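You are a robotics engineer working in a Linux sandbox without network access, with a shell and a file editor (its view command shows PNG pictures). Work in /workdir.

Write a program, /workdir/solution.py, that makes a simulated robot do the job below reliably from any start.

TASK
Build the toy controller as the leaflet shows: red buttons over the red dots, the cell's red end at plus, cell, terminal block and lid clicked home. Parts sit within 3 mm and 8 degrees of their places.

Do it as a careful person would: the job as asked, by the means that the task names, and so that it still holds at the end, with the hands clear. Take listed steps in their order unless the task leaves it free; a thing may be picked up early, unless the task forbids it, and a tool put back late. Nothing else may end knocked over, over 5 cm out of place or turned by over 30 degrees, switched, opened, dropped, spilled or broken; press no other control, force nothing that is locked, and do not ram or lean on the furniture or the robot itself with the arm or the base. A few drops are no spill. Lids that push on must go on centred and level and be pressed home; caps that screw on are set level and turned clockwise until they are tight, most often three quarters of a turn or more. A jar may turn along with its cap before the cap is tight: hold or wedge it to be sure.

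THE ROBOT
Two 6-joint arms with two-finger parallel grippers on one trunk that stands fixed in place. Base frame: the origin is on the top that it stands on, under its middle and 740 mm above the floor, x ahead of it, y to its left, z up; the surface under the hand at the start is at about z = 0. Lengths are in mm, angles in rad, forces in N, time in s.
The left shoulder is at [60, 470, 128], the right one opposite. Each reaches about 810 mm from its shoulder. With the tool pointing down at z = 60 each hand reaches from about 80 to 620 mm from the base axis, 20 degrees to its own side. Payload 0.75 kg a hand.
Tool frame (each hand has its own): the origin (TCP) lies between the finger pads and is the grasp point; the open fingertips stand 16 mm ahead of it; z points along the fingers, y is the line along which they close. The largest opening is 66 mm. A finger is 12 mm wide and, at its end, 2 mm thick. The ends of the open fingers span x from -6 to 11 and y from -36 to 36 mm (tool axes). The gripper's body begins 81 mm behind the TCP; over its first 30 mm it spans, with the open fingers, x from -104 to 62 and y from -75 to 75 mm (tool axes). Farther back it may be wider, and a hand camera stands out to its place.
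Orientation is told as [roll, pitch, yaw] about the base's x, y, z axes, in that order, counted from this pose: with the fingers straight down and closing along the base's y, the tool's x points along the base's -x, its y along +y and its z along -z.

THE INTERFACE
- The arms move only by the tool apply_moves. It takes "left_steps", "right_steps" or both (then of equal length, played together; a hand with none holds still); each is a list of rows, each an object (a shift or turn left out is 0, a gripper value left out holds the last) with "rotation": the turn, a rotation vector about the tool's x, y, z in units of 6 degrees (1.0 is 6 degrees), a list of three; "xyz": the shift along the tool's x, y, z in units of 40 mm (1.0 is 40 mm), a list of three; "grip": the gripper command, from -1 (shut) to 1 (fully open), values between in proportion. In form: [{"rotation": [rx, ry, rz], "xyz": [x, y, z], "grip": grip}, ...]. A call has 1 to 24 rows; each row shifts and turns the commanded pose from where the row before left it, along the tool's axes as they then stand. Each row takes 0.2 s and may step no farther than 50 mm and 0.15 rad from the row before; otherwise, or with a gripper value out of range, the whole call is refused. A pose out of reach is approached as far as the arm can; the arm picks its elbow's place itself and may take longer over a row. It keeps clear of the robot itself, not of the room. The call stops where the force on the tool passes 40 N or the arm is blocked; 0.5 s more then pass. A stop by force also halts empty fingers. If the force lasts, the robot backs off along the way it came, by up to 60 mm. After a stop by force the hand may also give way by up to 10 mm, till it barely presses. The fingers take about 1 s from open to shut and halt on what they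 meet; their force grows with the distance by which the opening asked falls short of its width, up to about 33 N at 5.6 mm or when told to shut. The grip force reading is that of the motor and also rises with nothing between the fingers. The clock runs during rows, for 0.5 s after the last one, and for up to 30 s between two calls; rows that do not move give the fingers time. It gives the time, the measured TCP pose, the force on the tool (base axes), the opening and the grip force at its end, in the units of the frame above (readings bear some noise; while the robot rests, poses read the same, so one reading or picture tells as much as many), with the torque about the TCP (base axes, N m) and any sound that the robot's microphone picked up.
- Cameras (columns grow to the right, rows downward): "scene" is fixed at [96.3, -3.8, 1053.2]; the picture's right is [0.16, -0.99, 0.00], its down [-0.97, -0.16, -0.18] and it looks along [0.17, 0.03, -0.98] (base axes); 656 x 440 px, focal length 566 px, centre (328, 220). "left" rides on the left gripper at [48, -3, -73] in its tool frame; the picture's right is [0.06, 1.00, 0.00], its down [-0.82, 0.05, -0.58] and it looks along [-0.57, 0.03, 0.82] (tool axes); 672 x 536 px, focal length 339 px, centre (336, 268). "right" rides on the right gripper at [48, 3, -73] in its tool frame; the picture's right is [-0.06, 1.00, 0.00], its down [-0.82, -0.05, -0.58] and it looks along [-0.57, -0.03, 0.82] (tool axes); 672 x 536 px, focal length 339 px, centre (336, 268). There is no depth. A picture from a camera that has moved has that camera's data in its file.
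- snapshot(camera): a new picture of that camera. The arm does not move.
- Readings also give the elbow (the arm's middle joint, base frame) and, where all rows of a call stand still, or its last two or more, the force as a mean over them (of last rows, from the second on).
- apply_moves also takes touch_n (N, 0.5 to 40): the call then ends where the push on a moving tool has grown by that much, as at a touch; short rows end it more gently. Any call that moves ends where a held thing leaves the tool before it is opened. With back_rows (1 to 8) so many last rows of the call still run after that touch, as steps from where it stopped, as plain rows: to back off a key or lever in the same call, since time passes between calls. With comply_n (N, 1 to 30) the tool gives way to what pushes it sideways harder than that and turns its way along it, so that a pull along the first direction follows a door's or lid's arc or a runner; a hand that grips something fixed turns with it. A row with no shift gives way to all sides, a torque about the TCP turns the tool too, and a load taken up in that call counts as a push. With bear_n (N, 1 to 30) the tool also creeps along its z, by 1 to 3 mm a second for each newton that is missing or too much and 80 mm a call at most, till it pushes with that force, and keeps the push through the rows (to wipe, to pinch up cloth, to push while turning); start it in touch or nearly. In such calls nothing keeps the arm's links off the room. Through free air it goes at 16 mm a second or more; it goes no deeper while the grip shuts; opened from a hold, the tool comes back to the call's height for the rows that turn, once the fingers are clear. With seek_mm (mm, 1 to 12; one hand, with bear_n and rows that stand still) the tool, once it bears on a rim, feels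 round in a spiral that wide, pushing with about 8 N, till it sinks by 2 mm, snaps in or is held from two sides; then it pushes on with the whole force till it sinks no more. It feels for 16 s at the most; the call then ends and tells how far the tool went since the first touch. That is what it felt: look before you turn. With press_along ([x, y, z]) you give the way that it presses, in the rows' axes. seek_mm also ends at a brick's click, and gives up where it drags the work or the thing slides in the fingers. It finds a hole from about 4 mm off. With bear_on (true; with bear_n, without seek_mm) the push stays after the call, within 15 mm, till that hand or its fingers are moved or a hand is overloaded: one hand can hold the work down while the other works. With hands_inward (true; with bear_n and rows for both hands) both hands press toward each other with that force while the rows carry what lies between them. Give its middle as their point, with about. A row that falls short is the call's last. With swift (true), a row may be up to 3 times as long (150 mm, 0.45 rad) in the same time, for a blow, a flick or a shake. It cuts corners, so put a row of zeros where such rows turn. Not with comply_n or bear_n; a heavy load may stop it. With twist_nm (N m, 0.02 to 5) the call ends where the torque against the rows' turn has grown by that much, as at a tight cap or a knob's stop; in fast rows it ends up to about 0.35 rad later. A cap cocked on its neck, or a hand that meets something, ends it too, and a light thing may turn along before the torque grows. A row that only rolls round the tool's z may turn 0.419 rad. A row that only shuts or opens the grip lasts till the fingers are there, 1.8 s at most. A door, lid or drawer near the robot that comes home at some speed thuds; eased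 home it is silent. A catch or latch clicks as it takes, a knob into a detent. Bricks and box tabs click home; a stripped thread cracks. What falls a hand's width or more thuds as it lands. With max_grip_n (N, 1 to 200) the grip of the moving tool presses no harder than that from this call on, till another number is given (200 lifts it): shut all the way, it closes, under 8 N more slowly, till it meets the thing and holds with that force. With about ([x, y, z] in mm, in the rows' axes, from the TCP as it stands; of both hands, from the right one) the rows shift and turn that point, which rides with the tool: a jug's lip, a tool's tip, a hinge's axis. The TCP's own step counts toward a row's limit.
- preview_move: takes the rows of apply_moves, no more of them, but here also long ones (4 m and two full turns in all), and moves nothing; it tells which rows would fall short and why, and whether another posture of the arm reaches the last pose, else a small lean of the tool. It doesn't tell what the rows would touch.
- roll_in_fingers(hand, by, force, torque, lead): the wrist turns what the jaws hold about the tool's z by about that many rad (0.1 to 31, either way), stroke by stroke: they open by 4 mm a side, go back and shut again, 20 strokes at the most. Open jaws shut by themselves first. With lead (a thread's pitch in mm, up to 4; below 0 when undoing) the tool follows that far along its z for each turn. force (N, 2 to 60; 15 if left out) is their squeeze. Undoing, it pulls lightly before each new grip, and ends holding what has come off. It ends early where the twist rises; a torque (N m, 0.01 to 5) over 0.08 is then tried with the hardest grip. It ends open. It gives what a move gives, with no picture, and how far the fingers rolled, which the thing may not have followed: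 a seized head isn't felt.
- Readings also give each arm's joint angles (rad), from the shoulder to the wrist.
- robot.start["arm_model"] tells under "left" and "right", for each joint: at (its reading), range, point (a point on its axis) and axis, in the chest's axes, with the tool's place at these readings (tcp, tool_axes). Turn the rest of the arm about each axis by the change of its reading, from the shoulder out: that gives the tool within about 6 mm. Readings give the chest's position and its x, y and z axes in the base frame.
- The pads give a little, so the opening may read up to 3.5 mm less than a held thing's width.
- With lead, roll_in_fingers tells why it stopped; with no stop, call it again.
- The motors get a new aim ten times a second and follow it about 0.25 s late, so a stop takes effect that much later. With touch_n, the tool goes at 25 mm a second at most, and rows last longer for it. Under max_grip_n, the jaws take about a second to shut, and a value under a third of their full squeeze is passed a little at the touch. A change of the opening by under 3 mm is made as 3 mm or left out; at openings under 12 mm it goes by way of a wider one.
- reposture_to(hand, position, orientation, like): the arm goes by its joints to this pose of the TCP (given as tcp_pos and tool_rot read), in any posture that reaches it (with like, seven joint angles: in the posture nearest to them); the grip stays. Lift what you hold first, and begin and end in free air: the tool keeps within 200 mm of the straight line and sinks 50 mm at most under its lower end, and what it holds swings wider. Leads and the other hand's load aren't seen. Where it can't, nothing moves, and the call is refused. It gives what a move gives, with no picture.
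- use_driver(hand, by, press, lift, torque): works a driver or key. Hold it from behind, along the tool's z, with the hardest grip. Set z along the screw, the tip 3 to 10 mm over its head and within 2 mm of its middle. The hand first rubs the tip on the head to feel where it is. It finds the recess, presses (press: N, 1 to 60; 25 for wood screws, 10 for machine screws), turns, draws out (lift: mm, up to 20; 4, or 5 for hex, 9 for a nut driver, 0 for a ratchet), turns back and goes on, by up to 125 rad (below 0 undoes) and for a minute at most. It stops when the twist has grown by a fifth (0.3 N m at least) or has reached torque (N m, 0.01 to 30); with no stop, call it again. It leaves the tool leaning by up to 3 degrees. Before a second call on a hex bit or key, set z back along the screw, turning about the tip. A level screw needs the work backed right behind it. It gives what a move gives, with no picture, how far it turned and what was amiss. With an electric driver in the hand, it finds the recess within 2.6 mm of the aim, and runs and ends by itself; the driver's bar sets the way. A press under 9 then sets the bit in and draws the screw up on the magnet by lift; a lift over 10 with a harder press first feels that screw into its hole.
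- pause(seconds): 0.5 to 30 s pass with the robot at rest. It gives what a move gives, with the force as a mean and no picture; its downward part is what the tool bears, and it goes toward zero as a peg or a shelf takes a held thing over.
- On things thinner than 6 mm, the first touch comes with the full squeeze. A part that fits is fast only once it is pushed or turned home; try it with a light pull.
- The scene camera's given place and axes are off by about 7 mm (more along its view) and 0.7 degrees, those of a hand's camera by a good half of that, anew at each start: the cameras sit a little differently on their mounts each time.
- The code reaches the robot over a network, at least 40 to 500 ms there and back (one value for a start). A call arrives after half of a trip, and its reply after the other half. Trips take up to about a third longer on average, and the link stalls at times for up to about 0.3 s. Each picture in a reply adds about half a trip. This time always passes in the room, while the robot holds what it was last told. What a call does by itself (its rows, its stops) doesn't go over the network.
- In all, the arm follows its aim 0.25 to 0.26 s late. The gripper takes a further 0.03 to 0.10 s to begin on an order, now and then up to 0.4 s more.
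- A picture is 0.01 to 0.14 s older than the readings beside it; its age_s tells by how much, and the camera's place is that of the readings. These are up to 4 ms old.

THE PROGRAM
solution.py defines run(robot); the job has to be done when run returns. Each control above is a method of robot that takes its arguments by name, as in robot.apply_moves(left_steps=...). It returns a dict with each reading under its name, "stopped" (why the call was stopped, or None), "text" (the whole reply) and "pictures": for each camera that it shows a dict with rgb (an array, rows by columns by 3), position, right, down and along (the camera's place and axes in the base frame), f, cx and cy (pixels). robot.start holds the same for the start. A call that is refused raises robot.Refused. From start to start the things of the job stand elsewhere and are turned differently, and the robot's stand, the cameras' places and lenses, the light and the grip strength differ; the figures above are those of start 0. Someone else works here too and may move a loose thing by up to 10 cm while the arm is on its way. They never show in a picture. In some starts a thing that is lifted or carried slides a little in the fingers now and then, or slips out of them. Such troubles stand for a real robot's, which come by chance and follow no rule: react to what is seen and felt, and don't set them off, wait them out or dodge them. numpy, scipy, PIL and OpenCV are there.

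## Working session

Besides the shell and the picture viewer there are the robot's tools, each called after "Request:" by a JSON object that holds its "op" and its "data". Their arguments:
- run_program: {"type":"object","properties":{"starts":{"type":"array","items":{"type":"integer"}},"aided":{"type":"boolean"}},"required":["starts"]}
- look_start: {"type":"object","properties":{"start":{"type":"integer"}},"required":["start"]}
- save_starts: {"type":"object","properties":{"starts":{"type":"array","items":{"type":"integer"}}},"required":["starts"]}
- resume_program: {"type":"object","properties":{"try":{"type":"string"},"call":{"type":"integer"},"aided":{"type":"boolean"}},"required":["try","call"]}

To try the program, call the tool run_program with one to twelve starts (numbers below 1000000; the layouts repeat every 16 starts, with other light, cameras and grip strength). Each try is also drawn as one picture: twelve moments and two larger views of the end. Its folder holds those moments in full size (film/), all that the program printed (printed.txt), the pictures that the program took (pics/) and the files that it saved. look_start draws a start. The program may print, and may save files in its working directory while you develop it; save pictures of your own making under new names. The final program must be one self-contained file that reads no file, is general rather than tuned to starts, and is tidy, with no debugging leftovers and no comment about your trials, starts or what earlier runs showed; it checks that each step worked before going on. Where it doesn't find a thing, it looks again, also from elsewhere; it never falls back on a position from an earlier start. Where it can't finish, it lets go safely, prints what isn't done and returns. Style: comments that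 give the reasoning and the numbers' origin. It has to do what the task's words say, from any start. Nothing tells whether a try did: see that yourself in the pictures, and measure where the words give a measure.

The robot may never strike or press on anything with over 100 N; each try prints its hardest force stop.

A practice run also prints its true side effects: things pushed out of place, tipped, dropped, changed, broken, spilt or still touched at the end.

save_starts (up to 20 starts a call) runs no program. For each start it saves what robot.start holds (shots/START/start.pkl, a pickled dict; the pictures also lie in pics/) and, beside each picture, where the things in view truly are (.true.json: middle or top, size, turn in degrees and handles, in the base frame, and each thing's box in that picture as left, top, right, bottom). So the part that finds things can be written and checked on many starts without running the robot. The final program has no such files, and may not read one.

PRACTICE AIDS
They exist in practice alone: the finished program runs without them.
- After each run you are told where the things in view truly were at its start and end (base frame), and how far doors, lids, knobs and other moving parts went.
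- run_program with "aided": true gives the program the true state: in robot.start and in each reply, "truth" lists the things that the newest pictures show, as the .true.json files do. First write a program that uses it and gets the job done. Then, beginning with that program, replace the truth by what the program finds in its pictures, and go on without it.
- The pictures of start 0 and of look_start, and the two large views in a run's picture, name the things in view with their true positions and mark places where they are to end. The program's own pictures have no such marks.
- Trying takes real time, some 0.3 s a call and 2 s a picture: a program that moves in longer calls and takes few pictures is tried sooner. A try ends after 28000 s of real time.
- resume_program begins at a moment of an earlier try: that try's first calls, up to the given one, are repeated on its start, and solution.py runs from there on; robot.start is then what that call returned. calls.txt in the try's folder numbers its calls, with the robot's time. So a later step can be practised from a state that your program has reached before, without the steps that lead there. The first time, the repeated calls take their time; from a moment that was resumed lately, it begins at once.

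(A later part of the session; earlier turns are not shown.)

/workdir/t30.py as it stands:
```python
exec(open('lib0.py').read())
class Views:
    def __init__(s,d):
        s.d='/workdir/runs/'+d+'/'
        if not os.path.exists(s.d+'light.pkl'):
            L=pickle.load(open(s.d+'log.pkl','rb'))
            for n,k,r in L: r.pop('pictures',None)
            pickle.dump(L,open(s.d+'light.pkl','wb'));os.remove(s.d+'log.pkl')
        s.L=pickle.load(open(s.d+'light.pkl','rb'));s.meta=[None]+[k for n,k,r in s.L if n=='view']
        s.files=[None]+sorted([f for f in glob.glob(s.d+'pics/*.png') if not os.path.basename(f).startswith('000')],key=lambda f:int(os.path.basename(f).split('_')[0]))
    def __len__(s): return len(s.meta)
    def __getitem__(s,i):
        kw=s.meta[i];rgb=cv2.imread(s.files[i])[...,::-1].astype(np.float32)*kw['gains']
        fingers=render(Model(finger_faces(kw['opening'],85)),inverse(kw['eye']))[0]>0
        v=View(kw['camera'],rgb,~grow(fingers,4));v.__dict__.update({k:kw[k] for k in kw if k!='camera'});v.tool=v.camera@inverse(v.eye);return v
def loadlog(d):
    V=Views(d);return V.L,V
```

```bash
cd /workdir; cat src/h*.py; cat dev/run.py dev/logger.py dev/short.py
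```

```text
# ----------------------------------------------------------------------------- the job

def nearest_way(kind, where, to):
    """Of the poses that look the same as `where`, the one most like `to`."""
    if kind is CELL:
        local = where[:3, :3].T @ to[:3, 2]
        return where @ pose(axes=rx(np.arctan2(-local[1], local[2])))
    ways = [where] + [where @ pose(axes=rz(np.pi))] * (kind in (LID, PAD))
    return min(ways, key=lambda way: norm(difference(way, to)[3:]))


FINGERTIPS = pose([TIP_MIDDLE, 0, TIP])
FIXED = 1e-4        # the doubt of what a fit must leave alone
# Five newtons more down and three round and round: enough to slide down a lead-in against the
# joints' friction, and well short of the nine that drag the mat.
WIGGLE = [[0, 0, -2], [0, 0, -5]] + [rz(k * 45 * DEG) @ [3, 0, -5] for k in range(16)] + [[0, 0, -5]] * 2


class Hold:
    """A part in the fingers: the plan that it was taken for, and its pose in the tool's frame."""

    def __init__(self, plan, in_hand):
        self.part, self.grasp, self.width, self.in_hand = plan.part, plan.grasp, plan.width, in_hand


class Job:
    def __init__(self, robot):
        self.link, self.scene = Link(robot), Scene()
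        self.arms = [Arm(self.link, side) for side in SHOULDER]
        self.working = None
        self.lid = LID_SEAT

    # ------------------------------------------------------------------------- getting about

    def parking(self, arm):
        """Out of the other arm's way, high over its own end of the table."""
        s = np.sign(SHOULDER[arm.side][1])
        return solve_joints(arm.side, pose([300, 400 * s, 150], rz(-0.28 * s) @ FINGERS_DOWN))

    def park(self):
        if self.working:
            self.travel(self.working, self.working.calibration.tool(self.parking(self.working)))
            self.working = None

    def move(self, arm, goals, opening=None, **options):
        why = arm.follow(goals, opening, **options)
        if arm.held and arm.opening < arm.held.width / 3:
            raise Trouble(f"the {arm.held.part.kind.name} has left the fingers")
        if why:
            raise Trouble(f"the {arm.side} arm stopped: {why}")

    def slide(self, arm, goal, mm=8, opening=None):
        self.move(arm, arm.straight(arm.tool, goal, mm), opening)

    def lower(self, arm, goal, mm, free=True):
        """The last bit of a way down, in short rows."""
        self.move(arm, arm.straight(arm.tool, goal, mm), onward=True, free=free)

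    def travel(self, arm, goal, opening=None):
        """Turns the joints evenly to the goal, lifting the hand wherever it would pass too low."""
        if self.working not in (None, arm):
            self.park()
        self.working = arm
        start, end = arm.q, arm.joints(goal)
        n = int(max(abs(end - start).max() / 0.12, norm((goal - arm.tool)[:3, 3]) / 38)) + 1
        path = np.array([arm.calibration.tool(start + (end - start) * k / n) for k in range(n + 1)])
        room = Room(self.scene.heights(), 8)
        clear = room.clearance(path, max(arm.opening, opening or 0), 0)
        if arm.held:
            clear = np.minimum(clear, room.over(path, apply(arm.held.in_hand, arm.held.part.kind.edges), room.for_fingers))
        # A short hop needs no more room than it has at its ends.
        lifts = np.clip((20 if n > 2 else min(20, clear[0], clear[-1])) - clear, 0, 150)
        lifts = np.max([np.r_[lifts[1:], 0], lifts, np.r_[0, lifts[:-1]]], 0)
        lifts = (lifts - 12 * abs(np.arange(n + 1) - np.arange(n + 1)[:, None])).max(1)
        poses = [raised(T, lift) for T, lift in zip(path[:-1], lifts)][int(lifts[0] < 2):]
        poses += [raised(goal, lift) for lift in np.arange(lifts[-1], 2, -12)]
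        goals = [np.clip(q, JOINT_LOW - 0.1, JOINT_HIGH + 0.03) for q in map(arm.calibration.joints, poses) if np.isfinite(q).all()]
        # The last row is short, so that the soft arm doesn't swing past its goal.
        self.move(arm, goals + [end + 0.2 * (([start] + goals)[-1] - end), end], opening)

    # ------------------------------------------------------------------------- looking

    def viewpoint(self, arm, point, distance, sight):
        """A tool pose from which the camera sees the point, clear of the fingers, and its cost."""
        room, options = Room(self.scene.heights(), 8), []
        axes = np.array([rz(k * 15 * DEG) @ ry(pitch * DEG) @ FINGERS_DOWN for k in range(24) for pitch in range(-45, 46, 15)])
        for share, row in itertools.product((1, 0.8, 1.2), (140, 60, 210)):
            line = axes @ arm.calibration.eye[:3, :3] @ unit(rays([(CENTRE[0], row)])[0])
            tools = np.tile(np.eye(4), (len(axes), 1, 1))
            tools[:, :3, :3], tools[:, :3, 3] = axes, point - share * distance * line - axes @ arm.calibration.eye[:3, 3]
            turning = np.nan_to_num(abs(arm.calibration.rough_joints(tools) - arm.q).max(1))
            cost = strain(arm, tools) + 0.4 * turning + 2 * abs(share - 1) + abs(row - 140) / 200
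            cost += (4 if distance > 200 else 20) * (1 - line @ sight)
            cost[room.clearance(tools, WIDE_OPEN, 0) < 25] = np.inf
            options.append((cost.min(), tools[cost.argmin()]))
        return min(options, key=lambda option: option[0])

    def look_at(self, arms, point, distance, sight=-UP, focus=None):
        options = [(*self.viewpoint(arm, np.array(point, float), distance, sight), arm) for arm in arms]
        cost, tool, arm = min(options, key=lambda option: option[0] + (option[2] is not self.working))
        if np.isfinite(cost):
            self.travel(arm, tool, WIDE_OPEN)
            view = arm.look()
            if view.doubt < 4:
                self.scene.update(view, focus)
                return view
        return None

    def get_bearings(self, arm):
        """Looks at the housing from all round till the arm knows where it stands."""
        s = -np.sign(SHOULDER[arm.side][1])
        for k in range(12):
            self.look_at([arm], [s * (20 + 50 * (k % 2)), 20 * (k % 3) - 10 * (k // 3), 15], 250 - 12 * (k // 2))
            if len(arm.calibration.sightings) >= 2:
                self.scene.base = arm.calibration.base
                return
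        raise Trouble(f"the {arm.side} hand's camera doesn't find the housing")

    def survey(self, arm, round_=0, till=None):
        """Looks over this arm's half of the table; each round does so from other places."""
        s = -np.sign(SHOULDER[arm.side][1])
        shift = rz(2.4 * round_) @ [40.0 * min(round_, 1), 0, 0]
        for x, y in ((150, -80), (320, -70), (330, 60), (180, 50), (310, 180), (170, 190), (20, 170), (20, -70)):
            if not (till and self.scene.loose(till)):
                self.look_at([arm], np.array([s * x, y, 15]) + shift, 250 - 20 * (round_ % 3), rot(shift / 150) @ -UP)

    def search(self, kind, round_):
        """Looks for a part of this kind: first round where one went missing, then everywhere."""
        spots = [spot for missed, spot in self.scene.missed if missed is kind][-2:]
        self.scene.missed = [entry for entry in self.scene.missed if entry[0] is not kind]
        for spot, k in itertools.product(spots[::-1], range(4)):
            if not self.scene.loose(kind):
                self.look_at(self.arms, spot * [1, 1, 0] + rz(2.1 * k) @ [60 * (k > 0), 0, 15], 230)
        for arm in self.arms[::-1 if kind is PAD else 1]:
            self.survey(arm, round_, kind)

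    # ------------------------------------------------------------------------- taking and putting

    def choose(self, places):
        kind = places[0].kind
        rooms = {part: Room(self.scene.heights(part)) for part in self.scene.loose(kind)}
        plans = [plan_carry(part, places, self.arms, room, False) for part, room in rooms.items()]
        for plan in plans:
            plan.cost += 2 * max(0, 0.8 - plan.part.merit) + 0.3 * (plan.arm is not self.working)
        if min(plan.cost for plan in plans) > 2.8:
            def handiness(part):
                taking = grasp_costs(kind, [part.where], self.arms, rooms[part], 0.3)[0] + part.grudge(self.arms)
                return taking.min() + 2 * (part.where[2, 2] < 0.7) + 2 * max(0, 0.8 - part.merit) - 2 * part.on_its_way
            for part in sorted(rooms, key=handiness):
                plans.append(plan_carry(part, places, self.arms, rooms[part], True))
                if np.isfinite(plans[-1].cost):
                    break
        return min(plans, key=lambda plan: plan.cost)

    def approach(self, plan):
        """Hovers over the part and looks. Gives the tool's pose for the grasp, or None if the part isn't as thought."""
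        arm, old = plan.arm, plan.part
        self.travel(arm, raised(old.where @ plan.tool, HOVER), plan.width + 2 * GAP + 8)
        self.scene.update(arm.look(), old)
        for part in self.scene.loose(old.kind):
            where = nearest_way(old.kind, part.where, old.where)
            change = difference(where, old.where)
            if part is not old and norm(change[:3]) < 9 and norm(change[3:]) < 12 * DEG:
                part.where, plan.part = where, part
                tool = where @ plan.tool
                if Room(self.scene.heights(part)).clearance(tool[None], plan.width)[0] > -1.5:
                    return tool
        old.failures.append((arm, old.where @ plan.tool))
        return None

    def take(self, plan, tool):
        arm, part = plan.arm, plan.part
        part.failures.append((arm, tool))       # struck out once the part has been set down well
        # The fingers come in along the faces that they are to hold.
        way_in = UP - tool[:3, 1] * tool[2, 1]
        over = shifted(tool, 22 * way_in)
        self.move(arm, arm.straight(arm.tool, over, 12) + arm.straight(over, shifted(tool, 9 * way_in), 7), plan.width + 2 * GAP)
        self.lower(arm, tool, 3.1)
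        miss = (arm.tool @ FINGERTIPS - tool @ FINGERTIPS)[:3, 3]
        note("take", part.kind.name, miss)
        if 1.2 < miss[2] < 4:
            self.lower(arm, raised(arm.tool, -miss[2]), 1)
        elif miss[2] >= 4:
            raise Trouble(f"the fingers don't get down beside the {part.kind.name}")
        arm.grip(0)
        note("opening", arm.opening, plan.width, arm.reply[f"{arm.side}_grasp_force"])
        where = self.see_grasped(plan, tool) if plan.width - 4.5 < arm.opening < plan.width + 2 else None
        if where is None:
            arm.grip(max(arm.opening, plan.width) + 2 * GAP)
            raise Trouble(f"the fingers don't hold the {part.kind.name} as they should")
        self.scene.parts.remove(part)
        arm.held = Hold(plan, inverse(arm.tool) @ where)
        self.slide(arm, shifted(arm.tool, 24 * way_in), 8)

    def see_grasped(self, plan, tool):
        """The pose of a part that has just been gripped, or None if it doesn't look as it should.

        The jaws have centred the part and squared it to their faces, and it still rests on the
        ground. That leaves its shift along the faces, which a single picture tells well.
        """
        arm, part, view = plan.arm, plan.part, plan.arm.look()
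        y = arm.tool[:3, 1]
        where = nudged(part.where, np.r_[y * ((arm.tool @ inverse(plan.tool) - part.where)[:3, 3] @ y),
                                         np.cross(tool[:3, 1], y)])
        along = unit(np.cross(y, UP))
        doubt = [2, 1, FIXED, FIXED, FIXED, 0.03] if part.kind is LID else [2] + [FIXED] * 5
        found = fit(part.kind.model, where, [view], doubt, (4, 3, 2, 2, 1, 1, 0, 0), np.c_[along, np.cross(UP, along), UP])
        self.scene.weigh(view)
        note("at grasp", difference(inverse(arm.tool) @ found, inverse(plan.tool)) * [1, 1, 1, 57, 57, 57], (found - where)[:3, 3] @ along, merit_of(part.kind, found, view), misfit(part.kind.model, found, view))
        return found if merit_of(part.kind, found, view) > 0.3 else None

    def see_held(self, arm, view):
        """The held part's pose. It is changed only if the picture shows that the part has slid."""
        kind, expected = arm.held.part.kind, arm.tool @ arm.held.in_hand
        # The wide lid shows its whole pose in one picture; a small part only its place in the picture.
        doubt = [2, 0.5, 2, 0.02, 0.1, 0.05] if kind is LID else [FIXED, 0.3, 3, FIXED, FIXED, FIXED]
        where = fit(kind.model, expected, [view], doubt, (4, 3, 2, 2, 1, 1, 1, 0, 0), arm.tool[:3, :3])
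        note("held", difference(inverse(arm.tool) @ where, arm.held.in_hand) * [1, 1, 1, 57, 57, 57], misfit(kind.model, where, view), misfit(kind.model, expected, view))
        if kind is not LID and (norm((where - expected)[:3, 3]) < 1.2
                                or misfit(kind.model, where, view) > misfit(kind.model, expected, view) - 0.06):
            return expected
        arm.held.in_hand = inverse(arm.tool) @ where
        return where

    def let_go(self, arm, where, place=None):
        """Opens the fingers on a part that now lies at `where`, and lifts them clear."""
        part, width, arm.held = arm.held.part, arm.held.width, None
        part.where, part.place, part.views, part.inspections, part.presses = where, place, [], 0, 0
        self.scene.parts.append(part)
        arm.grip(width + 2 * GAP)
        self.slide(arm, raised(arm.tool, HOVER), 12)

    def put_down(self, arm, where):
        part = arm.held.part
        self.travel(arm, raised(where, 22) @ inverse(arm.held.in_hand))
        self.see_held(arm, arm.look())
        goal = where @ inverse(arm.held.in_hand)
        self.slide(arm, raised(goal, 7), 8)
        self.lower(arm, raised(goal, -0.5), 2.6, free=False)
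        note("put down", (arm.tool @ arm.held.in_hand - where)[:3, 3])
        part.on_its_way = True
        self.let_go(arm, where)
        self.scene.update(arm.look(), part)

    def set_aside(self, arm):
        """Puts the held part on a free spot, or else back where it was taken."""
        part, room = arm.held.part, Room(self.scene.heights())
        stops, extra = stops_for(part, room)
        costs = grasp_costs(part.kind, stops, [arm], room, 0.3)[:, 0, arm.held.grasp] + extra
        self.put_down(arm, stops[costs.argmin()] if np.isfinite(costs).any() else part.where)

    # ------------------------------------------------------------------------- fitting

    def seat_in_view(self, place, view, where):
        """Where the view shows the place's seat to be, going by the walls round it. Its part is at `where`."""
        on_lid = place.kind is PAD
        model, frame, seen = (LID.model, LID_SEAT, self.lid) if on_lid else (HOUSING, np.eye(4), np.eye(4))
        middle = place.seat[:3, 3] * [1, 1, 0] + UP * (0 if on_lid else POCKET_TOP)
        near = [face for face in model.faces if norm(face[0].mean(0) - middle) < 48 or place.kind is LID]
        hiding = [(part.kind.model, part.where) for part in self.scene.parts if part.place and (part.kind is PAD) == on_lid]
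        found = fit(Model(moved(near, pose(-middle))), seen @ pose(middle), [view.without((place.kind.model, where), *hiding)],
                    [0.7, 0.7, FIXED, FIXED, FIXED, 0.002], (2, 1, 1, 0))
        note("fixture", difference(found, seen @ pose(middle))[:2], view.doubt)
        return nearest_way(place.kind, found @ pose(-middle) @ inverse(frame) @ place.seat, where)

    def sight_held(self, arm, place, in_the_open=True):
        """Takes a picture and gives the poses of the held part and of its seat."""
        view = arm.look()
        where = self.see_held(arm, view) if in_the_open or place.kind is LID else arm.tool @ arm.held.in_hand
        return where, self.seat_in_view(place, view, where)

    def line_up(self, arm, place, aside):
        """Brings the part to just over the rim of its place. Gives how high it then is over its seat.

        Friction makes small corrections erratic. So each try backs off and comes down with every
        joint going the same way as before; the arm then errs alike, and the error can be trimmed off.
        """
        edges = place.kind.edges
        foot = edges[edges[:, 2] < edges[:, 2].min() + 0.3]
        over = aside * unit(np.cross(arm.tool[:3, 1], UP)) + (place.depth + 2.5) * UP
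        _, seat = self.sight_held(arm, place)
        tool = shifted(seat, over) @ inverse(arm.held.in_hand)
        back = arm.joints(raised(tool, 8)) - arm.joints(tool)
        back, trim = np.copysign(np.maximum(abs(back), 0.008), back), np.zeros(6)
        for k in range(6):
            goal = arm.joints(tool) + trim
            self.move(arm, [goal + share * back for share in (1.2, 1, 0.6, 0.3, 0.1, 0)], free=False)
            where, seat = self.sight_held(arm, place)
            gaps = apply(where, foot) - apply(shifted(seat, over), foot)
            note("align", k, difference(where, shifted(seat, over)) * [1, 1, 1, 57, 57, 57], abs(gaps[:, :2]).max())
            if abs(gaps[:, :2]).max() < 0.5 + 0.1 * k and np.ptp(gaps[:, 2]) < 1.5:
                break
            if gaps[:, 2].min() > 5 and k > 0:
                raise Trouble(f"something is in the way of the {place.kind.name}")
            trim += (arm.joints(tool) - arm.q) * (0.8 if k == 0 else 0.5)
            tool = shifted(seat, over) @ inverse(arm.held.in_hand)
        return (where - seat)[2, 3]

    def set_in(self, arm, place):
        """Lowers the held part into its place, and gives the seat's pose.

        What is least sure is the part's shift along the fingers' faces, so later tries aim to either side.
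        """
        clicks = self.link.clicks
        for aside in (0, 0, 1.2, -1.2):
            height = self.line_up(arm, place, aside)
            self.lower(arm, raised(arm.tool, place.short - height - 0.7 * (place.kind is not PAD)), 2, free=False)
            for wiggled in (False, True):
                where, seat = self.sight_held(arm, place, in_the_open=False)
                error = difference(where, seat)
                note("down", wiggled, error * [1, 1, 1, 57, 57, 57], arm.reply[f"{arm.side}_ft_force"], self.link.clicks - clicks)
                enough = place.depth / 2 + 0.3 if wiggled else max(place.short + 1.5, place.depth / 3)
                if self.link.clicks > clicks or error[2] < enough and norm(error[3:]) < 5 * DEG:
                    return seat
                if not wiggled:
                    arm.bear(where[:3, 3], WIGGLE)
            self.slide(arm, raised(arm.tool, place.depth + 8), 6)
        raise Trouble(f"the {place.kind.name} doesn't go into its place")

    def push_home(self, arm, point, clicks):
        """Pushes down harder and harder till a click is heard. The parts take 8 to 15 N."""
        for force in (10, 16, 22, 28):
            if self.link.clicks == clicks:
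                arm.bear(point, [-share * force * UP for share in (0.3, 0.6, 0.8, 1, 1, 1)])
                note("push", force, (arm.tool @ FINGERTIPS)[:3, 3], self.link.clicks - clicks)

    def insert(self, plan):
        arm, part, place = plan.arm, plan.part, plan.place
        high = max(place.depth + 12, WALL_TOP + 6 - place.seat[2, 3] - part.kind.edges[:, 2].min())
        self.travel(arm, raised(plan.goal, high - place.short) @ inverse(arm.held.in_hand))
        clicks, seat = self.link.clicks, raised(plan.goal, -place.short)
        try:
            seat = self.set_in(arm, place)
            if place.clicks and not place.short:
                self.push_home(arm, seat[:3, 3], clicks)
        except Trouble:
            if self.link.clicks == clicks:      # what has clicked is never pulled at: the housing would come along
                raise
        part.clicked = self.link.clicks > clicks
        self.let_go(arm, seat, place)

    def press(self, part):
        """Presses on the middle of the part's top with the shut fingers till it clicks."""
        top = part.where[:3, 3] + UP * part.kind.model.points[:, 2].max()
        # The tips' long side lies across the part, where it can't slip off a round back.
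        tools = np.array([pose(top, rz(s * QUARTER) @ FINGERS_DOWN) @ inverse(FINGERTIPS) for s in (-1, 1)])
        costs = [strain(arm, tools) + 0.3 * (arm is not self.working) for arm in self.arms]
        a, k = np.unravel_index(np.argmin(costs), (2, 2))
        arm, tool, clicks = self.arms[a], tools[k], self.link.clicks
        part.presses += 1
        self.travel(arm, raised(tool, 22), 0)
        arm.look()
        self.slide(arm, raised(tool, 10), 6)
        self.lower(arm, tool, 3, free=False)
        self.push_home(arm, top, clicks)
        part.clicked = self.link.clicks > clicks
        self.slide(arm, raised(arm.tool, HOVER), 12)

    def inspect(self, step):
        """Looks at a step's parts from two sides. One that doesn't sit right counts as loose again."""
        parts = [part for part in self.scene.parts if part.place in step]
        middle = np.mean([place.seat[:3, 3] for place in step], 0)
        views = [self.look_at(self.arms, middle, 190 if step[0].kind is LID else 150, unit(np.array([x, -0.1, -1])))
                 for x in (-0.35, 0.35)]
        if None in views:
            raise Trouble("the work can't be looked at")
        for part in parts:
            place, part.place = part.place, None
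            others = [(other.kind.model, other.where) for other in parts if other is not part]
            seat = self.seat_in_view(place, views[-1], part.where)
            where = fit(part.kind.model, seat, [view.without(*others) for view in views],
                        [1, 1, 2, 0.1, 0.1, 0.05], (4, 3, 2, 2, 1, 1, 0))
            self.scene.parts.remove(part)
            for view in views:
                self.scene.weigh(view)
            self.scene.parts.append(part)
            merit = np.mean([merit_of(part.kind, where, view) for view in views])
            error = difference(nearest_way(part.kind, where, seat), seat)
            note("RESULT", place.name, error * [1, 1, 1, 57, 57, 57], merit, part.clicked)
            # The task allows 3 mm and 8 degrees; a part caught on a lead-in stands 2 mm high or more.
            if merit > 0.4 and (part.clicked or norm(error[:3]) < 2.5 and error[2] < 1.6 and norm(error[3:]) < 8 * DEG):
                part.place = place
                if part.kind is LID:
                    self.lid = nearest_way(LID, where, LID_SEAT)
            part.where = where
        return not self.open_places(step)

    # ------------------------------------------------------------------------- the whole

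    def recover(self, troubles):
        """After trouble: lifts the hand clear, puts down what it still holds, and looks at the spot."""
        arm = self.working
        if arm is None:
            return
        spot = (arm.tool @ FINGERTIPS)[:3, 3]
        if arm.held and arm.opening < arm.held.width / 3:
            self.scene.missed.append((arm.held.part.kind, spot))
            arm.held = None
        if spot[2] < 80:
            with contextlib.suppress(Trouble):
                self.slide(arm, raised(arm.tool, 40), 10)
        if troubles > 1:
            arm.jump(self.parking(arm))
        if arm.held:
            self.set_aside(arm)
        self.look_at(self.arms, spot * [1, 1, 0] + 15 * UP, 210)

    def advance(self, places, attempt):
        """Does the next thing toward filling one of these places."""
        kind = places[0].kind
        if not self.scene.loose(kind):
            return self.search(kind, attempt + 1)
        plan = self.choose(places)
        part, sight = plan.part, plan.part.wanted_sight()
        note("PLAN", kind.name, part.where[:3, 3], part.where[2, :3], part.merit, plan.arm.side, plan.place and plan.place.name, plan.cost, sight, plan.arm.reply["t"], plan.width, np.arccos(-(plan.goal @ plan.tool)[2, 2]) * 57)
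        if sight is not None or not np.isfinite(plan.cost):
            part.inspections += 1
            return self.look_at(self.arms, part.where[:3, 3], 160, -UP if sight is None else sight, part)
        tool = self.approach(plan)
        if tool is not None:
            self.take(plan, tool)
            if plan.place:
                self.insert(plan)
            else:
                plan.part.failures.clear()
                self.put_down(plan.arm, plan.goal)

    def open_places(self, step):
        return [place for place in step if not any(part.place is place for part in self.scene.parts)]

    def do_step(self, step):
        """Works at one step of the leaflet till it is seen to be done, or the tries are used up."""
        troubles = 0
        for attempt in range(10 * len(step) + 12):
            try:
                if troubles:
                    self.recover(troubles)
                troubles = 0
                unheard = [part for part in self.scene.parts
                           if part.place in step and part.place.clicks and not part.clicked and part.presses < 2]
                if self.open_places(step):
                    self.advance(self.open_places(step), attempt)
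                elif unheard:
                    self.press(unheard[0])
                elif self.inspect(step):
                    return True
            except Trouble as trouble:
                note("TROUBLE", trouble)
                troubles += 1
        return False

    def work(self):
        for arm in self.arms:
            arm.find_fingertips([self.link.start["pictures"][arm.side]["rgb"]])
            arm.jump(self.parking(arm))
        for arm in self.arms[::-1]:
            self.get_bearings(arm)
            self.survey(arm)
        note("found", [sum(p.kind is kind for p in self.scene.parts) for kind in (CELL, TERMINAL, SWITCH, LID, PAD)])
        for step in STEPS:
            if not self.do_step(step):
                break
        self.park()
class Cap(BaseException): pass
WALL,TROUBLES,T0,COUNT=3000,8,time.time(),[0]
def note(*a):
    print(*[round(float(x),2) if isinstance(x,(float,np.floating)) else x for x in a])
    if a[0]=='TROUBLE': COUNT[0]+=1
    if a[0] in('PLAN','TROUBLE') and (COUNT[0]>TROUBLES or time.time()-T0>WALL): raise Cap()
_look=Arm.look
def look(self):
    n=len(self.calibration.sightings);pred=self.calibration.predict(self.reading)[0];v=_look(self);good=len(self.calibration.sightings)>n
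    print('   look #%d'%sum(e[0]=='snapshot' for e in LOG),self.side,'grid' if good else 'NOGRID',difference(v.camera,pred)[:3],'call',sum(e[0] not in('view','start') for e in LOG),'cpu %.0f'%time.process_time())
    LOG.append(('view',dict(side=self.side,tag=('look',),camera=v.camera,gains=self.gains,good=good,opening=self.opening,eye=self.calibration.eye,base=self.calibration.base,q=self.q,held=self.held and (self.held.part.kind.name,self.held.in_hand)),{}))
    if len(LOG)%40<2: save_log()
    return v
Arm.look=look
_read=Arm.read
def read(self,reply):
    odd=[l for l in reply['text'].split('\n') if not l.startswith(('left_','right_','chest','t:','left joints','right joints'))]
    if odd and reply.get('t',0)>0: print('   TEXT',' | '.join(odd)[:250])
    _read(self,reply)
Arm.read=read
import os
START=int(os.getcwd().split('start')[-1]) if 'start' in os.getcwd() else -1
def run(robot):
    job=Job(Spy(robot))
    try: job.work()
    except Cap: _print('CAPPED')
    except Exception: traceback.print_exc();traceback.print_exc(file=_out)
    save_log();print('END');_print('wall %.0f cpu %.0f troubles %d'%(time.time()-T0,time.process_time(),COUNT[0]))
import pickle,time,traceback
np.set_printoptions(suppress=True,linewidth=200,precision=2)
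LOG=[]
class Spy:
    def __init__(s,robot): s._r=robot;s.start=robot.start;s.Refused=robot.Refused;LOG.append(('start',{},{a:b for a,b in robot.start.items() if a!='pictures'}))
    def __getattr__(s,name):
        def call(**k):
            r=getattr(s._r,name)(**k);LOG.append((name,k,{a:b for a,b in r.items() if a!='pictures'}));return r
        return call
def save_log():
    pickle.dump(LOG,open('light.pkl','wb'))
_out=open('debug.txt','w',buffering=1);_print=print
def print(*a,**k): _print(*a,**k,file=_out)
S=list(STEPS)
STEPS[:]={0:[S[0],S[1]],9:[S[0],S[1]],1:[S[2]],3:[S[3]],4:[S[4],S[5]],8:[S[4],S[6]]}[START]
```

```bash
cd /workdir; cat show.sh tl.py t32.py t33.py; for s in 2 5 7 11 14 6; do echo "== $s"; ls runs/016_start$s | head -20 | tr '\n' ' '; wc -l runs/016_start$s/debug.txt; grep -n "TROUBLE\|found\|END" runs/016_start$s/debug.txt; cat runs/016_start$s/printed.txt | tail -3; done
```

```text
#!/bin/bash
# show.sh run from to
grep -v "^   look" runs/$1/debug.txt | sed -n "$2,$3p" | sed -E 's/ +/ /g; s/\[ /[/g; s/ \]/]/g' | cut -c1-${4:-170}
exec(open('/workdir/t30.py').read())
KINDS={k.name:k for k in (CELL,TERMINAL,SWITCH,PAD,LID)}
def tile(v,point=None,r=30,size=360,model=None,where=None,label='',gain=None):
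    if v.held and point is None:
        where=v.camera@inverse(v.eye)@v.held[1] if where is None else where;model=KINDS[v.held[0]].model;point=where[:3,3]
    if point is None: point=(v.camera@inverse(v.eye)@pose([3.5,0,16]))[:3,3]
    c=project(v.camera,np.array(point,float));R=int(r*FOCAL/norm(v.camera[:3,3]-point))
    c=np.clip(c,R,np.array(SIZE)-R);win=(int(c[0])-R,int(c[1])-R,int(c[0])+R,int(c[1])+R);s=size/(2*R)
    im=cv2.resize(zoom(v.rgb,win,1,gain),(size,size),interpolation=cv2.INTER_CUBIC)
    if model is not None: outline(im,model,inverse(v.camera)@where,s,win,(0,255,255))
    cv2.putText(im,str(label),(3,16),0,.55,(255,255,255),2);return im
def replay(L,side):
    """yields (snapshot count, name, kwargs, reply, aims of the rows, reading)"""
    s=0;T=None
    for nm,k,r in L:
        if nm=='snapshot': s+=1
        if nm=='reposture_to' and k['hand']==side:
            T=pose(k['position'],Rotation.from_euler('xyz',k['orientation']).as_matrix()@FINGERS_DOWN);aims=[solve_joints(side,T)]
        elif nm=='apply_moves' and side+'_steps' in k and T is not None:
            aims=[]
            for x in k[side+'_steps']:
                T=T@pose(np.array(x.get('xyz',[0,0,0.]))*40,rot(np.array(x.get('rotation',[0,0,0.]))*6*DEG));aims.append(solve_joints(side,T))
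        else: continue
        yield s,nm,k,r,np.array(aims),np.delete(r[side+'_joint angles'],2)*JOINT_SIGN[side]
exec(open('t30.py').read().split("if __name__")[0])
KINDS={k.name:k for k in (CELL,TERMINAL,SWITCH,PAD,LID)}
def tile(v,point=None,r=30,size=360,model=None,where=None,label='',gain=None):
    if v.held and point is None:
        where=v.camera@inverse(v.eye)@v.held[1] if where is None else where;model=KINDS[v.held[0]].model;point=where[:3,3]
    if point is None: point=(v.camera@inverse(v.eye)@pose([3.5,0,16]))[:3,3]
    c=project(v.camera,np.array(point,float));R=int(r*FOCAL/norm(v.camera[:3,3]-point))
    c=np.clip(c,R,np.array(SIZE)-R);win=(int(c[0])-R,int(c[1])-R,int(c[0])+R,int(c[1])+R);s=size/(2*R)
    im=cv2.resize(zoom(v.rgb,win,1,gain),(size,size),interpolation=cv2.INTER_CUBIC)
    if model is not None: outline(im,model,inverse(v.camera)@where,s,win,(0,255,255))
    cv2.putText(im,str(label),(3,16),0,.55,(255,255,255),2);return im
if __name__=='__main__':
    L,V=loadlog(sys.argv[1]);ims=[]
    for a in sys.argv[3:]:
        n,*p=a.split(':');ims.append(tile(V[int(n)],np.array(eval(p[0]),float) if p else None,float(sys.argv[2]),label=n))
    mont(ims,'/tmp/m.png',min(5,len(ims)))
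exec(open('t30.py').read())
L,V=loadlog(sys.argv[1]);side=sys.argv[2];a,b=map(int,sys.argv[3].split('-'))
c=0;s=0
for n,k,r in L:
    if n in('view','start'): continue
    c+=1;s+=n=='snapshot'
    if a<=c<=b:
        if n=='snapshot': print(c,'snap',s,[(t['centre'],t['yaw'],t['tilt']) for t in r.get('truth',[]) if sys.argv[4] in t['name']][:2]);continue
        print(c,n,len(k.get(side+'_steps',[])),{x:k[x] for x in k if x in('bear_n',)},[x['grip'] for x in k.get(side+'_steps',[]) if 'grip' in x],r['t'],r[side+'_tcp_pos'],r[side+'_tool_rot'],r[side+'_opening'],r[side+'_ft_force'],r['stopped'])
if len(sys.argv)>5: mont([np.clip(V[int(i)].rgb*1.1,0,255).astype(np.uint8)[...,::-1].copy() for i in sys.argv[5:]],'/tmp/m.png',3,0.7)
== 2
calls.txt debug.txt film film.png light.pkl pics printed.txt solution.py 792 runs/016_start2/debug.txt
21:found [1, 1, 8, 1, 8]
157:TROUBLE the cell doesn't go into its place
255:TROUBLE the cell doesn't go into its place
792:END
wall 1955 cpu 217 troubles 2
== 5
calls.txt debug.txt film film.png light.pkl pics printed.txt solution.py 551 runs/016_start5/debug.txt
21:found [1, 1, 8, 1, 8]
229:TROUBLE the fingers don't get down beside the switch
551:END
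wall 1568 cpu 175 troubles 1
== 7
calls.txt debug.txt film film.png light.pkl pics printed.txt solution.py 313 runs/016_start7/debug.txt
23:found [1, 1, 8, 0, 8]
179:TROUBLE the cell doesn't go into its place
183:TROUBLE the right arm stopped: stopped in row 10 (right hand): the force on the tool passed its limit at 41 N (the readings are from after the stop); the commanded pose is now the measured one
192:TROUBLE the right arm stopped: stopped in row 8 (right hand): the force on the tool passed its limit at 42 N (the readings are from after the stop); the commanded pose is now the measured one
313:END
wall 1258 cpu 255 troubles 3
== 11
calls.txt debug.txt film film.png light.pkl pics printed.txt solution.py 420 runs/016_start11/debug.txt
21:found [1, 1, 8, 1, 8]
387:TROUBLE the left arm stopped: out of reach
391:TROUBLE the left arm stopped: out of reach
395:TROUBLE the left arm stopped: out of reach
399:TROUBLE the left arm stopped: out of reach
403:TROUBLE the left arm stopped: out of reach
407:TROUBLE the left arm stopped: out of reach
411:TROUBLE the left arm stopped: out of reach
415:TROUBLE the left arm stopped: out of reach
419:TROUBLE the left arm stopped: out of reach
420:END
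CAPPED
wall 1311 cpu 165 troubles 9
== 14
calls.txt debug.txt film film.png light.pkl pics printed.txt solution.py 148 runs/016_start14/debug.txt
24:found [1, 1, 8, 1, 8]
== 6
calls.txt debug.txt film film.png light.pkl pics printed.txt solution.py 669 runs/016_start6/debug.txt
21:found [1, 1, 8, 1, 8]
194:TROUBLE the cell doesn't go into its place
669:END
wall 2499 cpu 641 troubles 1
```

```bash
cd /workdir; cat t30.py; echo; grep -v "^fixture\|^opening\|^held" runs/016_start7/debug.txt | sed -E 's/ +/ /g; s/\[ /[/g; s/ \]/]/g' | cut -c1-150 | sed -n 20,175p
```

```text
exec(open('lib0.py').read())
class Views:
    def __init__(s,d):
        s.d='/workdir/runs/'+d+'/'
        if not os.path.exists(s.d+'light.pkl'):
            L=pickle.load(open(s.d+'log.pkl','rb'))
            for n,k,r in L: r.pop('pictures',None)
            pickle.dump(L,open(s.d+'light.pkl','wb'));os.remove(s.d+'log.pkl')
        s.L=pickle.load(open(s.d+'light.pkl','rb'));s.meta=[None]+[k for n,k,r in s.L if n=='view']
        s.files=[None]+sorted([f for f in glob.glob(s.d+'pics/*.png') if not os.path.basename(f).startswith('000')],key=lambda f:int(os.path.basename(f).split('_')[0]))
    def __len__(s): return len(s.meta)
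    def __getitem__(s,i):
        kw=s.meta[i];rgb=cv2.imread(s.files[i])[...,::-1].astype(np.float32)*kw['gains']
        fingers=render(Model(finger_faces(kw['opening'],85)),inverse(kw['eye']))[0]>0
        v=View(kw['camera'],rgb,~grow(fingers,4));v.__dict__.update({k:kw[k] for k in kw if k!='camera'});v.tool=v.camera@inverse(v.eye);return v
def loadlog(d):
    V=Views(d);return V.L,V

 look #20 left grid [-0.49 -0.46 0.02] call 43 cpu 22
 look #21 left grid [-0.02 -0.21 0.01] call 45 cpu 23
 look #22 left grid [0.75 0.29 0.24] call 47 cpu 26
found [1, 1, 8, 0, 8]
PLAN cell [-211.16 176.96 20.7] [-0. 0. 1.] 0.94 left cell 2.15 None 75.7 14.1 0.0
 look #23 left grid [0.04 -0.48 0.48] call 49 cpu 27
take cell [-0.79 1.37 -1.48]
 look #24 left grid [0.05 -0.21 0.06] call 53 cpu 29
at grasp [1.51 0. -2.31 0. 0.49 0.] 0.06 0.92 1.83
 look #25 left grid [-0.1 -0.18 0.35] call 56 cpu 30
 look #26 left grid [-0.06 -0.3 0.04] call 58 cpu 30
align 0 [1.1 -1.24 0.82 0. -0.07 -0.14] 1.3
 look #27 left grid [0.01 -0.74 -0.12] call 60 cpu 30
align 1 [-0.08 0.06 0.12 -0. 0.09 0.04] 0.09
 look #28 left grid [0.19 -0.56 0.41] call 62 cpu 31
down False [-0.28 0.29 7.63 0. -0.31 -0.06] [0.8, -1.6, 7.6] 0
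 look #29 left grid [-0.14 -0.7 0.22] call 65 cpu 31
down True [-0.76 0.03 4.69 0. -0.11 0.03] [0.8, -2.6, 7.0] 0
 look #30 left NOGRID [-0.19 -0.37 0.02] call 69 cpu 32
push 10 [0.21 -24.19 33.23] 0
push 16 [0.22 -23.91 33.27] 0
push 22 [0.16 -23.86 33.23] 0
push 28 [0.19 -23.86 33.18] 0
 look #31 left grid [-0.9 -0.31 -0.27] call 82 cpu 32
push 10 [0.54 -22.21 33.46] 0
push 16 [0.36 -22.28 33.06] 0
push 22 [0.53 -22.21 33.46] 0
push 28 [0.56 -22.19 33.21] 0
 look #32 left grid [0.02 -0.43 0.53] call 95 cpu 32
 look #33 left grid [-0.2 -0.7 0.] call 97 cpu 33
RESULT cell [-0.42 0.63 4.82 0.06 -11.73 0.66] 0.9 False
PLAN cell [-0.13 -22.88 25.82] [0.2 -0.07 0.98] 0.92 right cell 3.41 [0.57 0. -0.82] 42.3 14.1 0.0
 look #34 left grid [0.08 -0.33 0.53] call 99 cpu 34
PLAN cell [-4.3 -23.47 31.87] [0. 0. 1.] 0.85 right cell 2.5 [-0.55 -0.15 -0.82] 42.3 14.1 0.0
 look #35 right grid [-0.28 0.38 0.11] call 102 cpu 36
PLAN cell [-0.85 -23.14 27.72] [0.12 -0.01 0.99] 0.86 right cell 2.63 None 162.9 14.1 0.0
 look #36 right grid [-0.21 0.4 0.4] call 104 cpu 40
take cell [-0.09 0.39 1.07]
 look #37 right grid [-0.19 0.18 0.21] call 108 cpu 44
at grasp [-0.36 0. 0.82 0. -0.05 0.] 0.13 0.89 1.29
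 look #38 right grid [-0.11 0.04 0.05] call 111 cpu 44
 look #39 right grid [0.01 0.26 0.45] call 113 cpu 44
align 0 [0.13 -0.61 0.75 0. -0.02 -0.16] 0.68
 look #40 right grid [0.05 0.14 0.37] call 115 cpu 45
align 1 [0.8 0.16 -0.06 -0. -0.2 0.3] 0.82
 look #41 right grid [0.01 0.35 0.11] call 117 cpu 45
align 2 [0.27 0.73 -0.56 0. -0.12 -0.16] 0.8
 look #42 right grid [-0.11 0.13 0.27] call 119 cpu 45
align 3 [0.9 -0.1 -0.92 -0. -0.16 0.09] 0.92
 look #43 right grid [0.03 0.18 0.22] call 121 cpu 46
align 4 [0.76 0.64 -0.79 0. -0.1 0.07] 0.77
 look #44 right NOGRID [-0.06 0.13 0.21] call 123 cpu 46
down False [-0.4 1.41 8.37 0. 0.27 0.15] [-0.7, 0.0, 9.1] 0
 look #45 right grid [0.09 0.13 0.09] call 126 cpu 46
down True [-0.68 0.72 6.04 0. 0.32 0.53] [0.1, 2.7, 9.0] 0
 look #46 right grid [0.11 0.08 0.04] call 128 cpu 47
 look #47 right grid [-0.05 0.25 0.34] call 130 cpu 47
align 0 [1.65 -0.64 -0.05 -0. -0.48 -0.02] 1.71
 look #48 right grid [-0.04 0.2 -0.11] call 132 cpu 47
align 1 [-0.28 0.84 -0.49 0. 0.25 0.03] 0.85
 look #49 right grid [-0.18 0.11 -0.15] call 134 cpu 48
align 2 [0.21 0.07 -0. -0. -0.05 -0.12] 0.22
 look #50 right grid [-0.08 -0.01 0.21] call 136 cpu 48
down False [-0.62 0.17 10.38 0. 0.34 -0.17] [-0.8, 1.2, 15.0] 0
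 look #51 right NOGRID [0.05 0.48 0.08] call 139 cpu 48
down True [-0.71 -0.01 8.81 0. 0.53 -0.01] [-1.6, 0.9, 13.3] 0
 look #52 right NOGRID [0.04 0.32 0.14] call 141 cpu 49
 look #53 right grid [-0.02 0.14 0.09] call 143 cpu 49
align 0 [-0.5 -0.26 1.48 0. 0.13 0.08] 0.52
 look #54 right grid [-0.15 0.27 0.27] call 145 cpu 49
align 1 [1.13 -1.1 0.27 -0. -0.3 0.61] 1.37
 look #55 right grid [0.15 0.58 0.04] call 147 cpu 50
align 2 [1.03 -1.05 0.38 -0. -0.28 0.41] 1.23
 look #56 right grid [0.14 0.5 0.05] call 149 cpu 50
align 3 [-0.66 0.1 0.31 0. 0.1 -0.39] 0.68
 look #57 right grid [-0.06 0.17 0.08] call 151 cpu 51
down False [-2.51 0.33 13.3 0. 0.5 -0.44] [-3.4, -3.0, 18.0] 0
 look #58 right grid [-0.07 0.24 0.39] call 154 cpu 51
down True [-3.68 0.24 9.17 0. 0.92 -0.32] [-1.5, -0.4, 13.5] 0
 look #59 right NOGRID [-0.18 0.37 0.47] call 156 cpu 51
 look #60 right NOGRID [-0. 0.22 0.09] call 158 cpu 51
align 0 [-0.32 -1.25 -1.24 -0. -0.22 0.16] 1.32
 look #61 right NOGRID [-0.06 0.24 0.08] call 160 cpu 52
align 1 [0.07 -0.9 -0.49 -0. 0.1 -0.34] 1.04
 look #62 right grid [0.21 0.35 0.36] call 162 cpu 52
align 2 [1.12 0.81 0.1 0. -0.08 -0.28] 1.13
 look #63 right NOGRID [-0.25 0.08 0.2] call 164 cpu 53
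align 3 [0.16 -1.25 1.34 0. 0.15 0.88] 1.63
 look #64 right grid [-0.03 0.29 0.34] call 166 cpu 53
align 4 [-0.09 0.88 1.81 -0. 0.06 -0.93] 1.29
 look #65 right NOGRID [-0.03 0.23 0.14] call 168 cpu 53
align 5 [-0.2 -1.1 0.07 0. 0.13 0.6] 1.36
 look #66 right NOGRID [-0.09 0.19 0.05] call 170 cpu 54
down False [0.24 -0.27 10.23 -0. 0.57 0.32] [-0.8, 1.0, 12.8] 0
 look #67 right NOGRID [-0.03 0.23 0.] call 173 cpu 54
down True [0.22 -0.12 10.19 -0. 0.58 0.3] [-1.7, -2.8, 11.4] 0
TROUBLE the cell doesn't go into its place
 look #68 right grid [0.29 -0.06 0.01] call 177 cpu 54
 TEXT stops so far: 1, the hardest at 41 N | stopped in row 10 (right hand): the force on the tool passed its limit at 41 N (the readings are from aft
TROUBLE the right arm stopped: stopped in row 10 (right hand): the force on the tool passed its limit at 41 N (the readings are from after the stop); 
 TEXT stops so far: 1, the hardest at 41 N
 TEXT stops so far: 1, the hardest at 41 N
 TEXT stops so far: 1, the hardest at 41 N
 TEXT stops so far: 1, the hardest at 41 N
 look #69 right grid [-0.01 -0.12 -0.12] call 184 cpu 55
 TEXT stops so far: 1, the hardest at 41 N
 TEXT stops so far: 2, the hardest at 42 N | stopped in row 8 (right hand): the force on the tool passed its limit at 42 N (the readings are from afte
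TROUBLE the right arm stopped: stopped in row 8 (right hand): the force on the tool passed its limit at 42 N (the readings are from after the stop); t
 TEXT stops so far: 2, the hardest at 42 N
 TEXT stops so far: 2, the hardest at 42 N
 TEXT stops so far: 2, the hardest at 42 N
 TEXT stops so far: 2, the hardest at 42 N
 look #70 right grid [-0.03 0.05 -0.06] call 191 cpu 57
 TEXT stops so far: 2, the hardest at 42 N
 TEXT stops so far: 2, the hardest at 42 N
put down [-3.82 3.93 16.25]
 TEXT stops so far: 2, the hardest at 42 N
 TEXT stops so far: 2, the hardest at 42 N
 look #71 right grid [0.12 0.08 -0.05] call 196 cpu 57
 TEXT stops so far: 2, the hardest at 42 N
 look #72 right grid [0.18 0.21 0.23] call 198 cpu 63
 TEXT stops so far: 2, the hardest at 42 N
 look #73 right grid [0.03 0.37 0.04] call 200 cpu 68
 TEXT stops so far: 2, the hardest at 42 N
 look #74 right grid [-0.34 0.24 -0.21] call 202 cpu 73
 TEXT stops so far: 2, the hardest at 42 N
 look #75 right grid [0. 0.32 -0.17] call 204 cpu 76
 TEXT stops so far: 2, the hardest at 42 N
 look #76 right grid [-0.45 -0.06 0.17] call 206 cpu 80
 TEXT stops so far: 2, the hardest at 42 N
 TEXT stops so far: 2, the hardest at 42 N
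 look #77 left grid [0.02 -0.23 0.22] call 209 cpu 84
 TEXT stops so far: 2, the hardest at 42 N
 look #78 left grid [-0.12 -0.11 0.38] call 211 cpu 84
 TEXT stops so far: 2, the hardest at 42 N
 look #79 left grid [0.13 -0.05 -0.13] call 213 cpu 85
 TEXT stops so far: 2, the hardest at 42 N
 look #80 left grid [-0.12 -0.45 -0.1] call 215 cpu 85
 TEXT stops so far: 2, the hardest at 42 N
 look #81 left grid [0.15 -0.17 0.04] call 217 cpu 86
 TEXT stops so far: 2, the hardest at 42 N
 look #82 left grid [0.15 -0.48 -0.18] call 219 cpu 86
 TEXT stops so far: 2, the hardest at 42 N
 look #83 left grid [0.2 -0.36 -0.15] call 221 cpu 87
 TEXT stops so far: 2, the hardest at 42 N
 look #84 left grid [-0.21 -0.53 -0.1] call 223 cpu 88
 TEXT stops so far: 2, the hardest at 42 N
 TEXT stops so far: 2, the hardest at 42 N
 look #85 right grid [-0.39 0.3 -0.2] call 226 cpu 88
 TEXT stops so far: 2, the hardest at 42 N
 look #86 right grid [0.02 0.17 0.37] call 228 cpu 93
 TEXT stops so far: 2, the hardest at 42 N
 look #87 right grid [0.35 0.73 0.27] call 230 cpu 104
 TEXT stops so far: 2, the hardest at 42 N
 look #88 right grid [0.35 0.34 0.17] call 232 cpu 116
 TEXT stops so far: 2, the hardest at 42 N
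```

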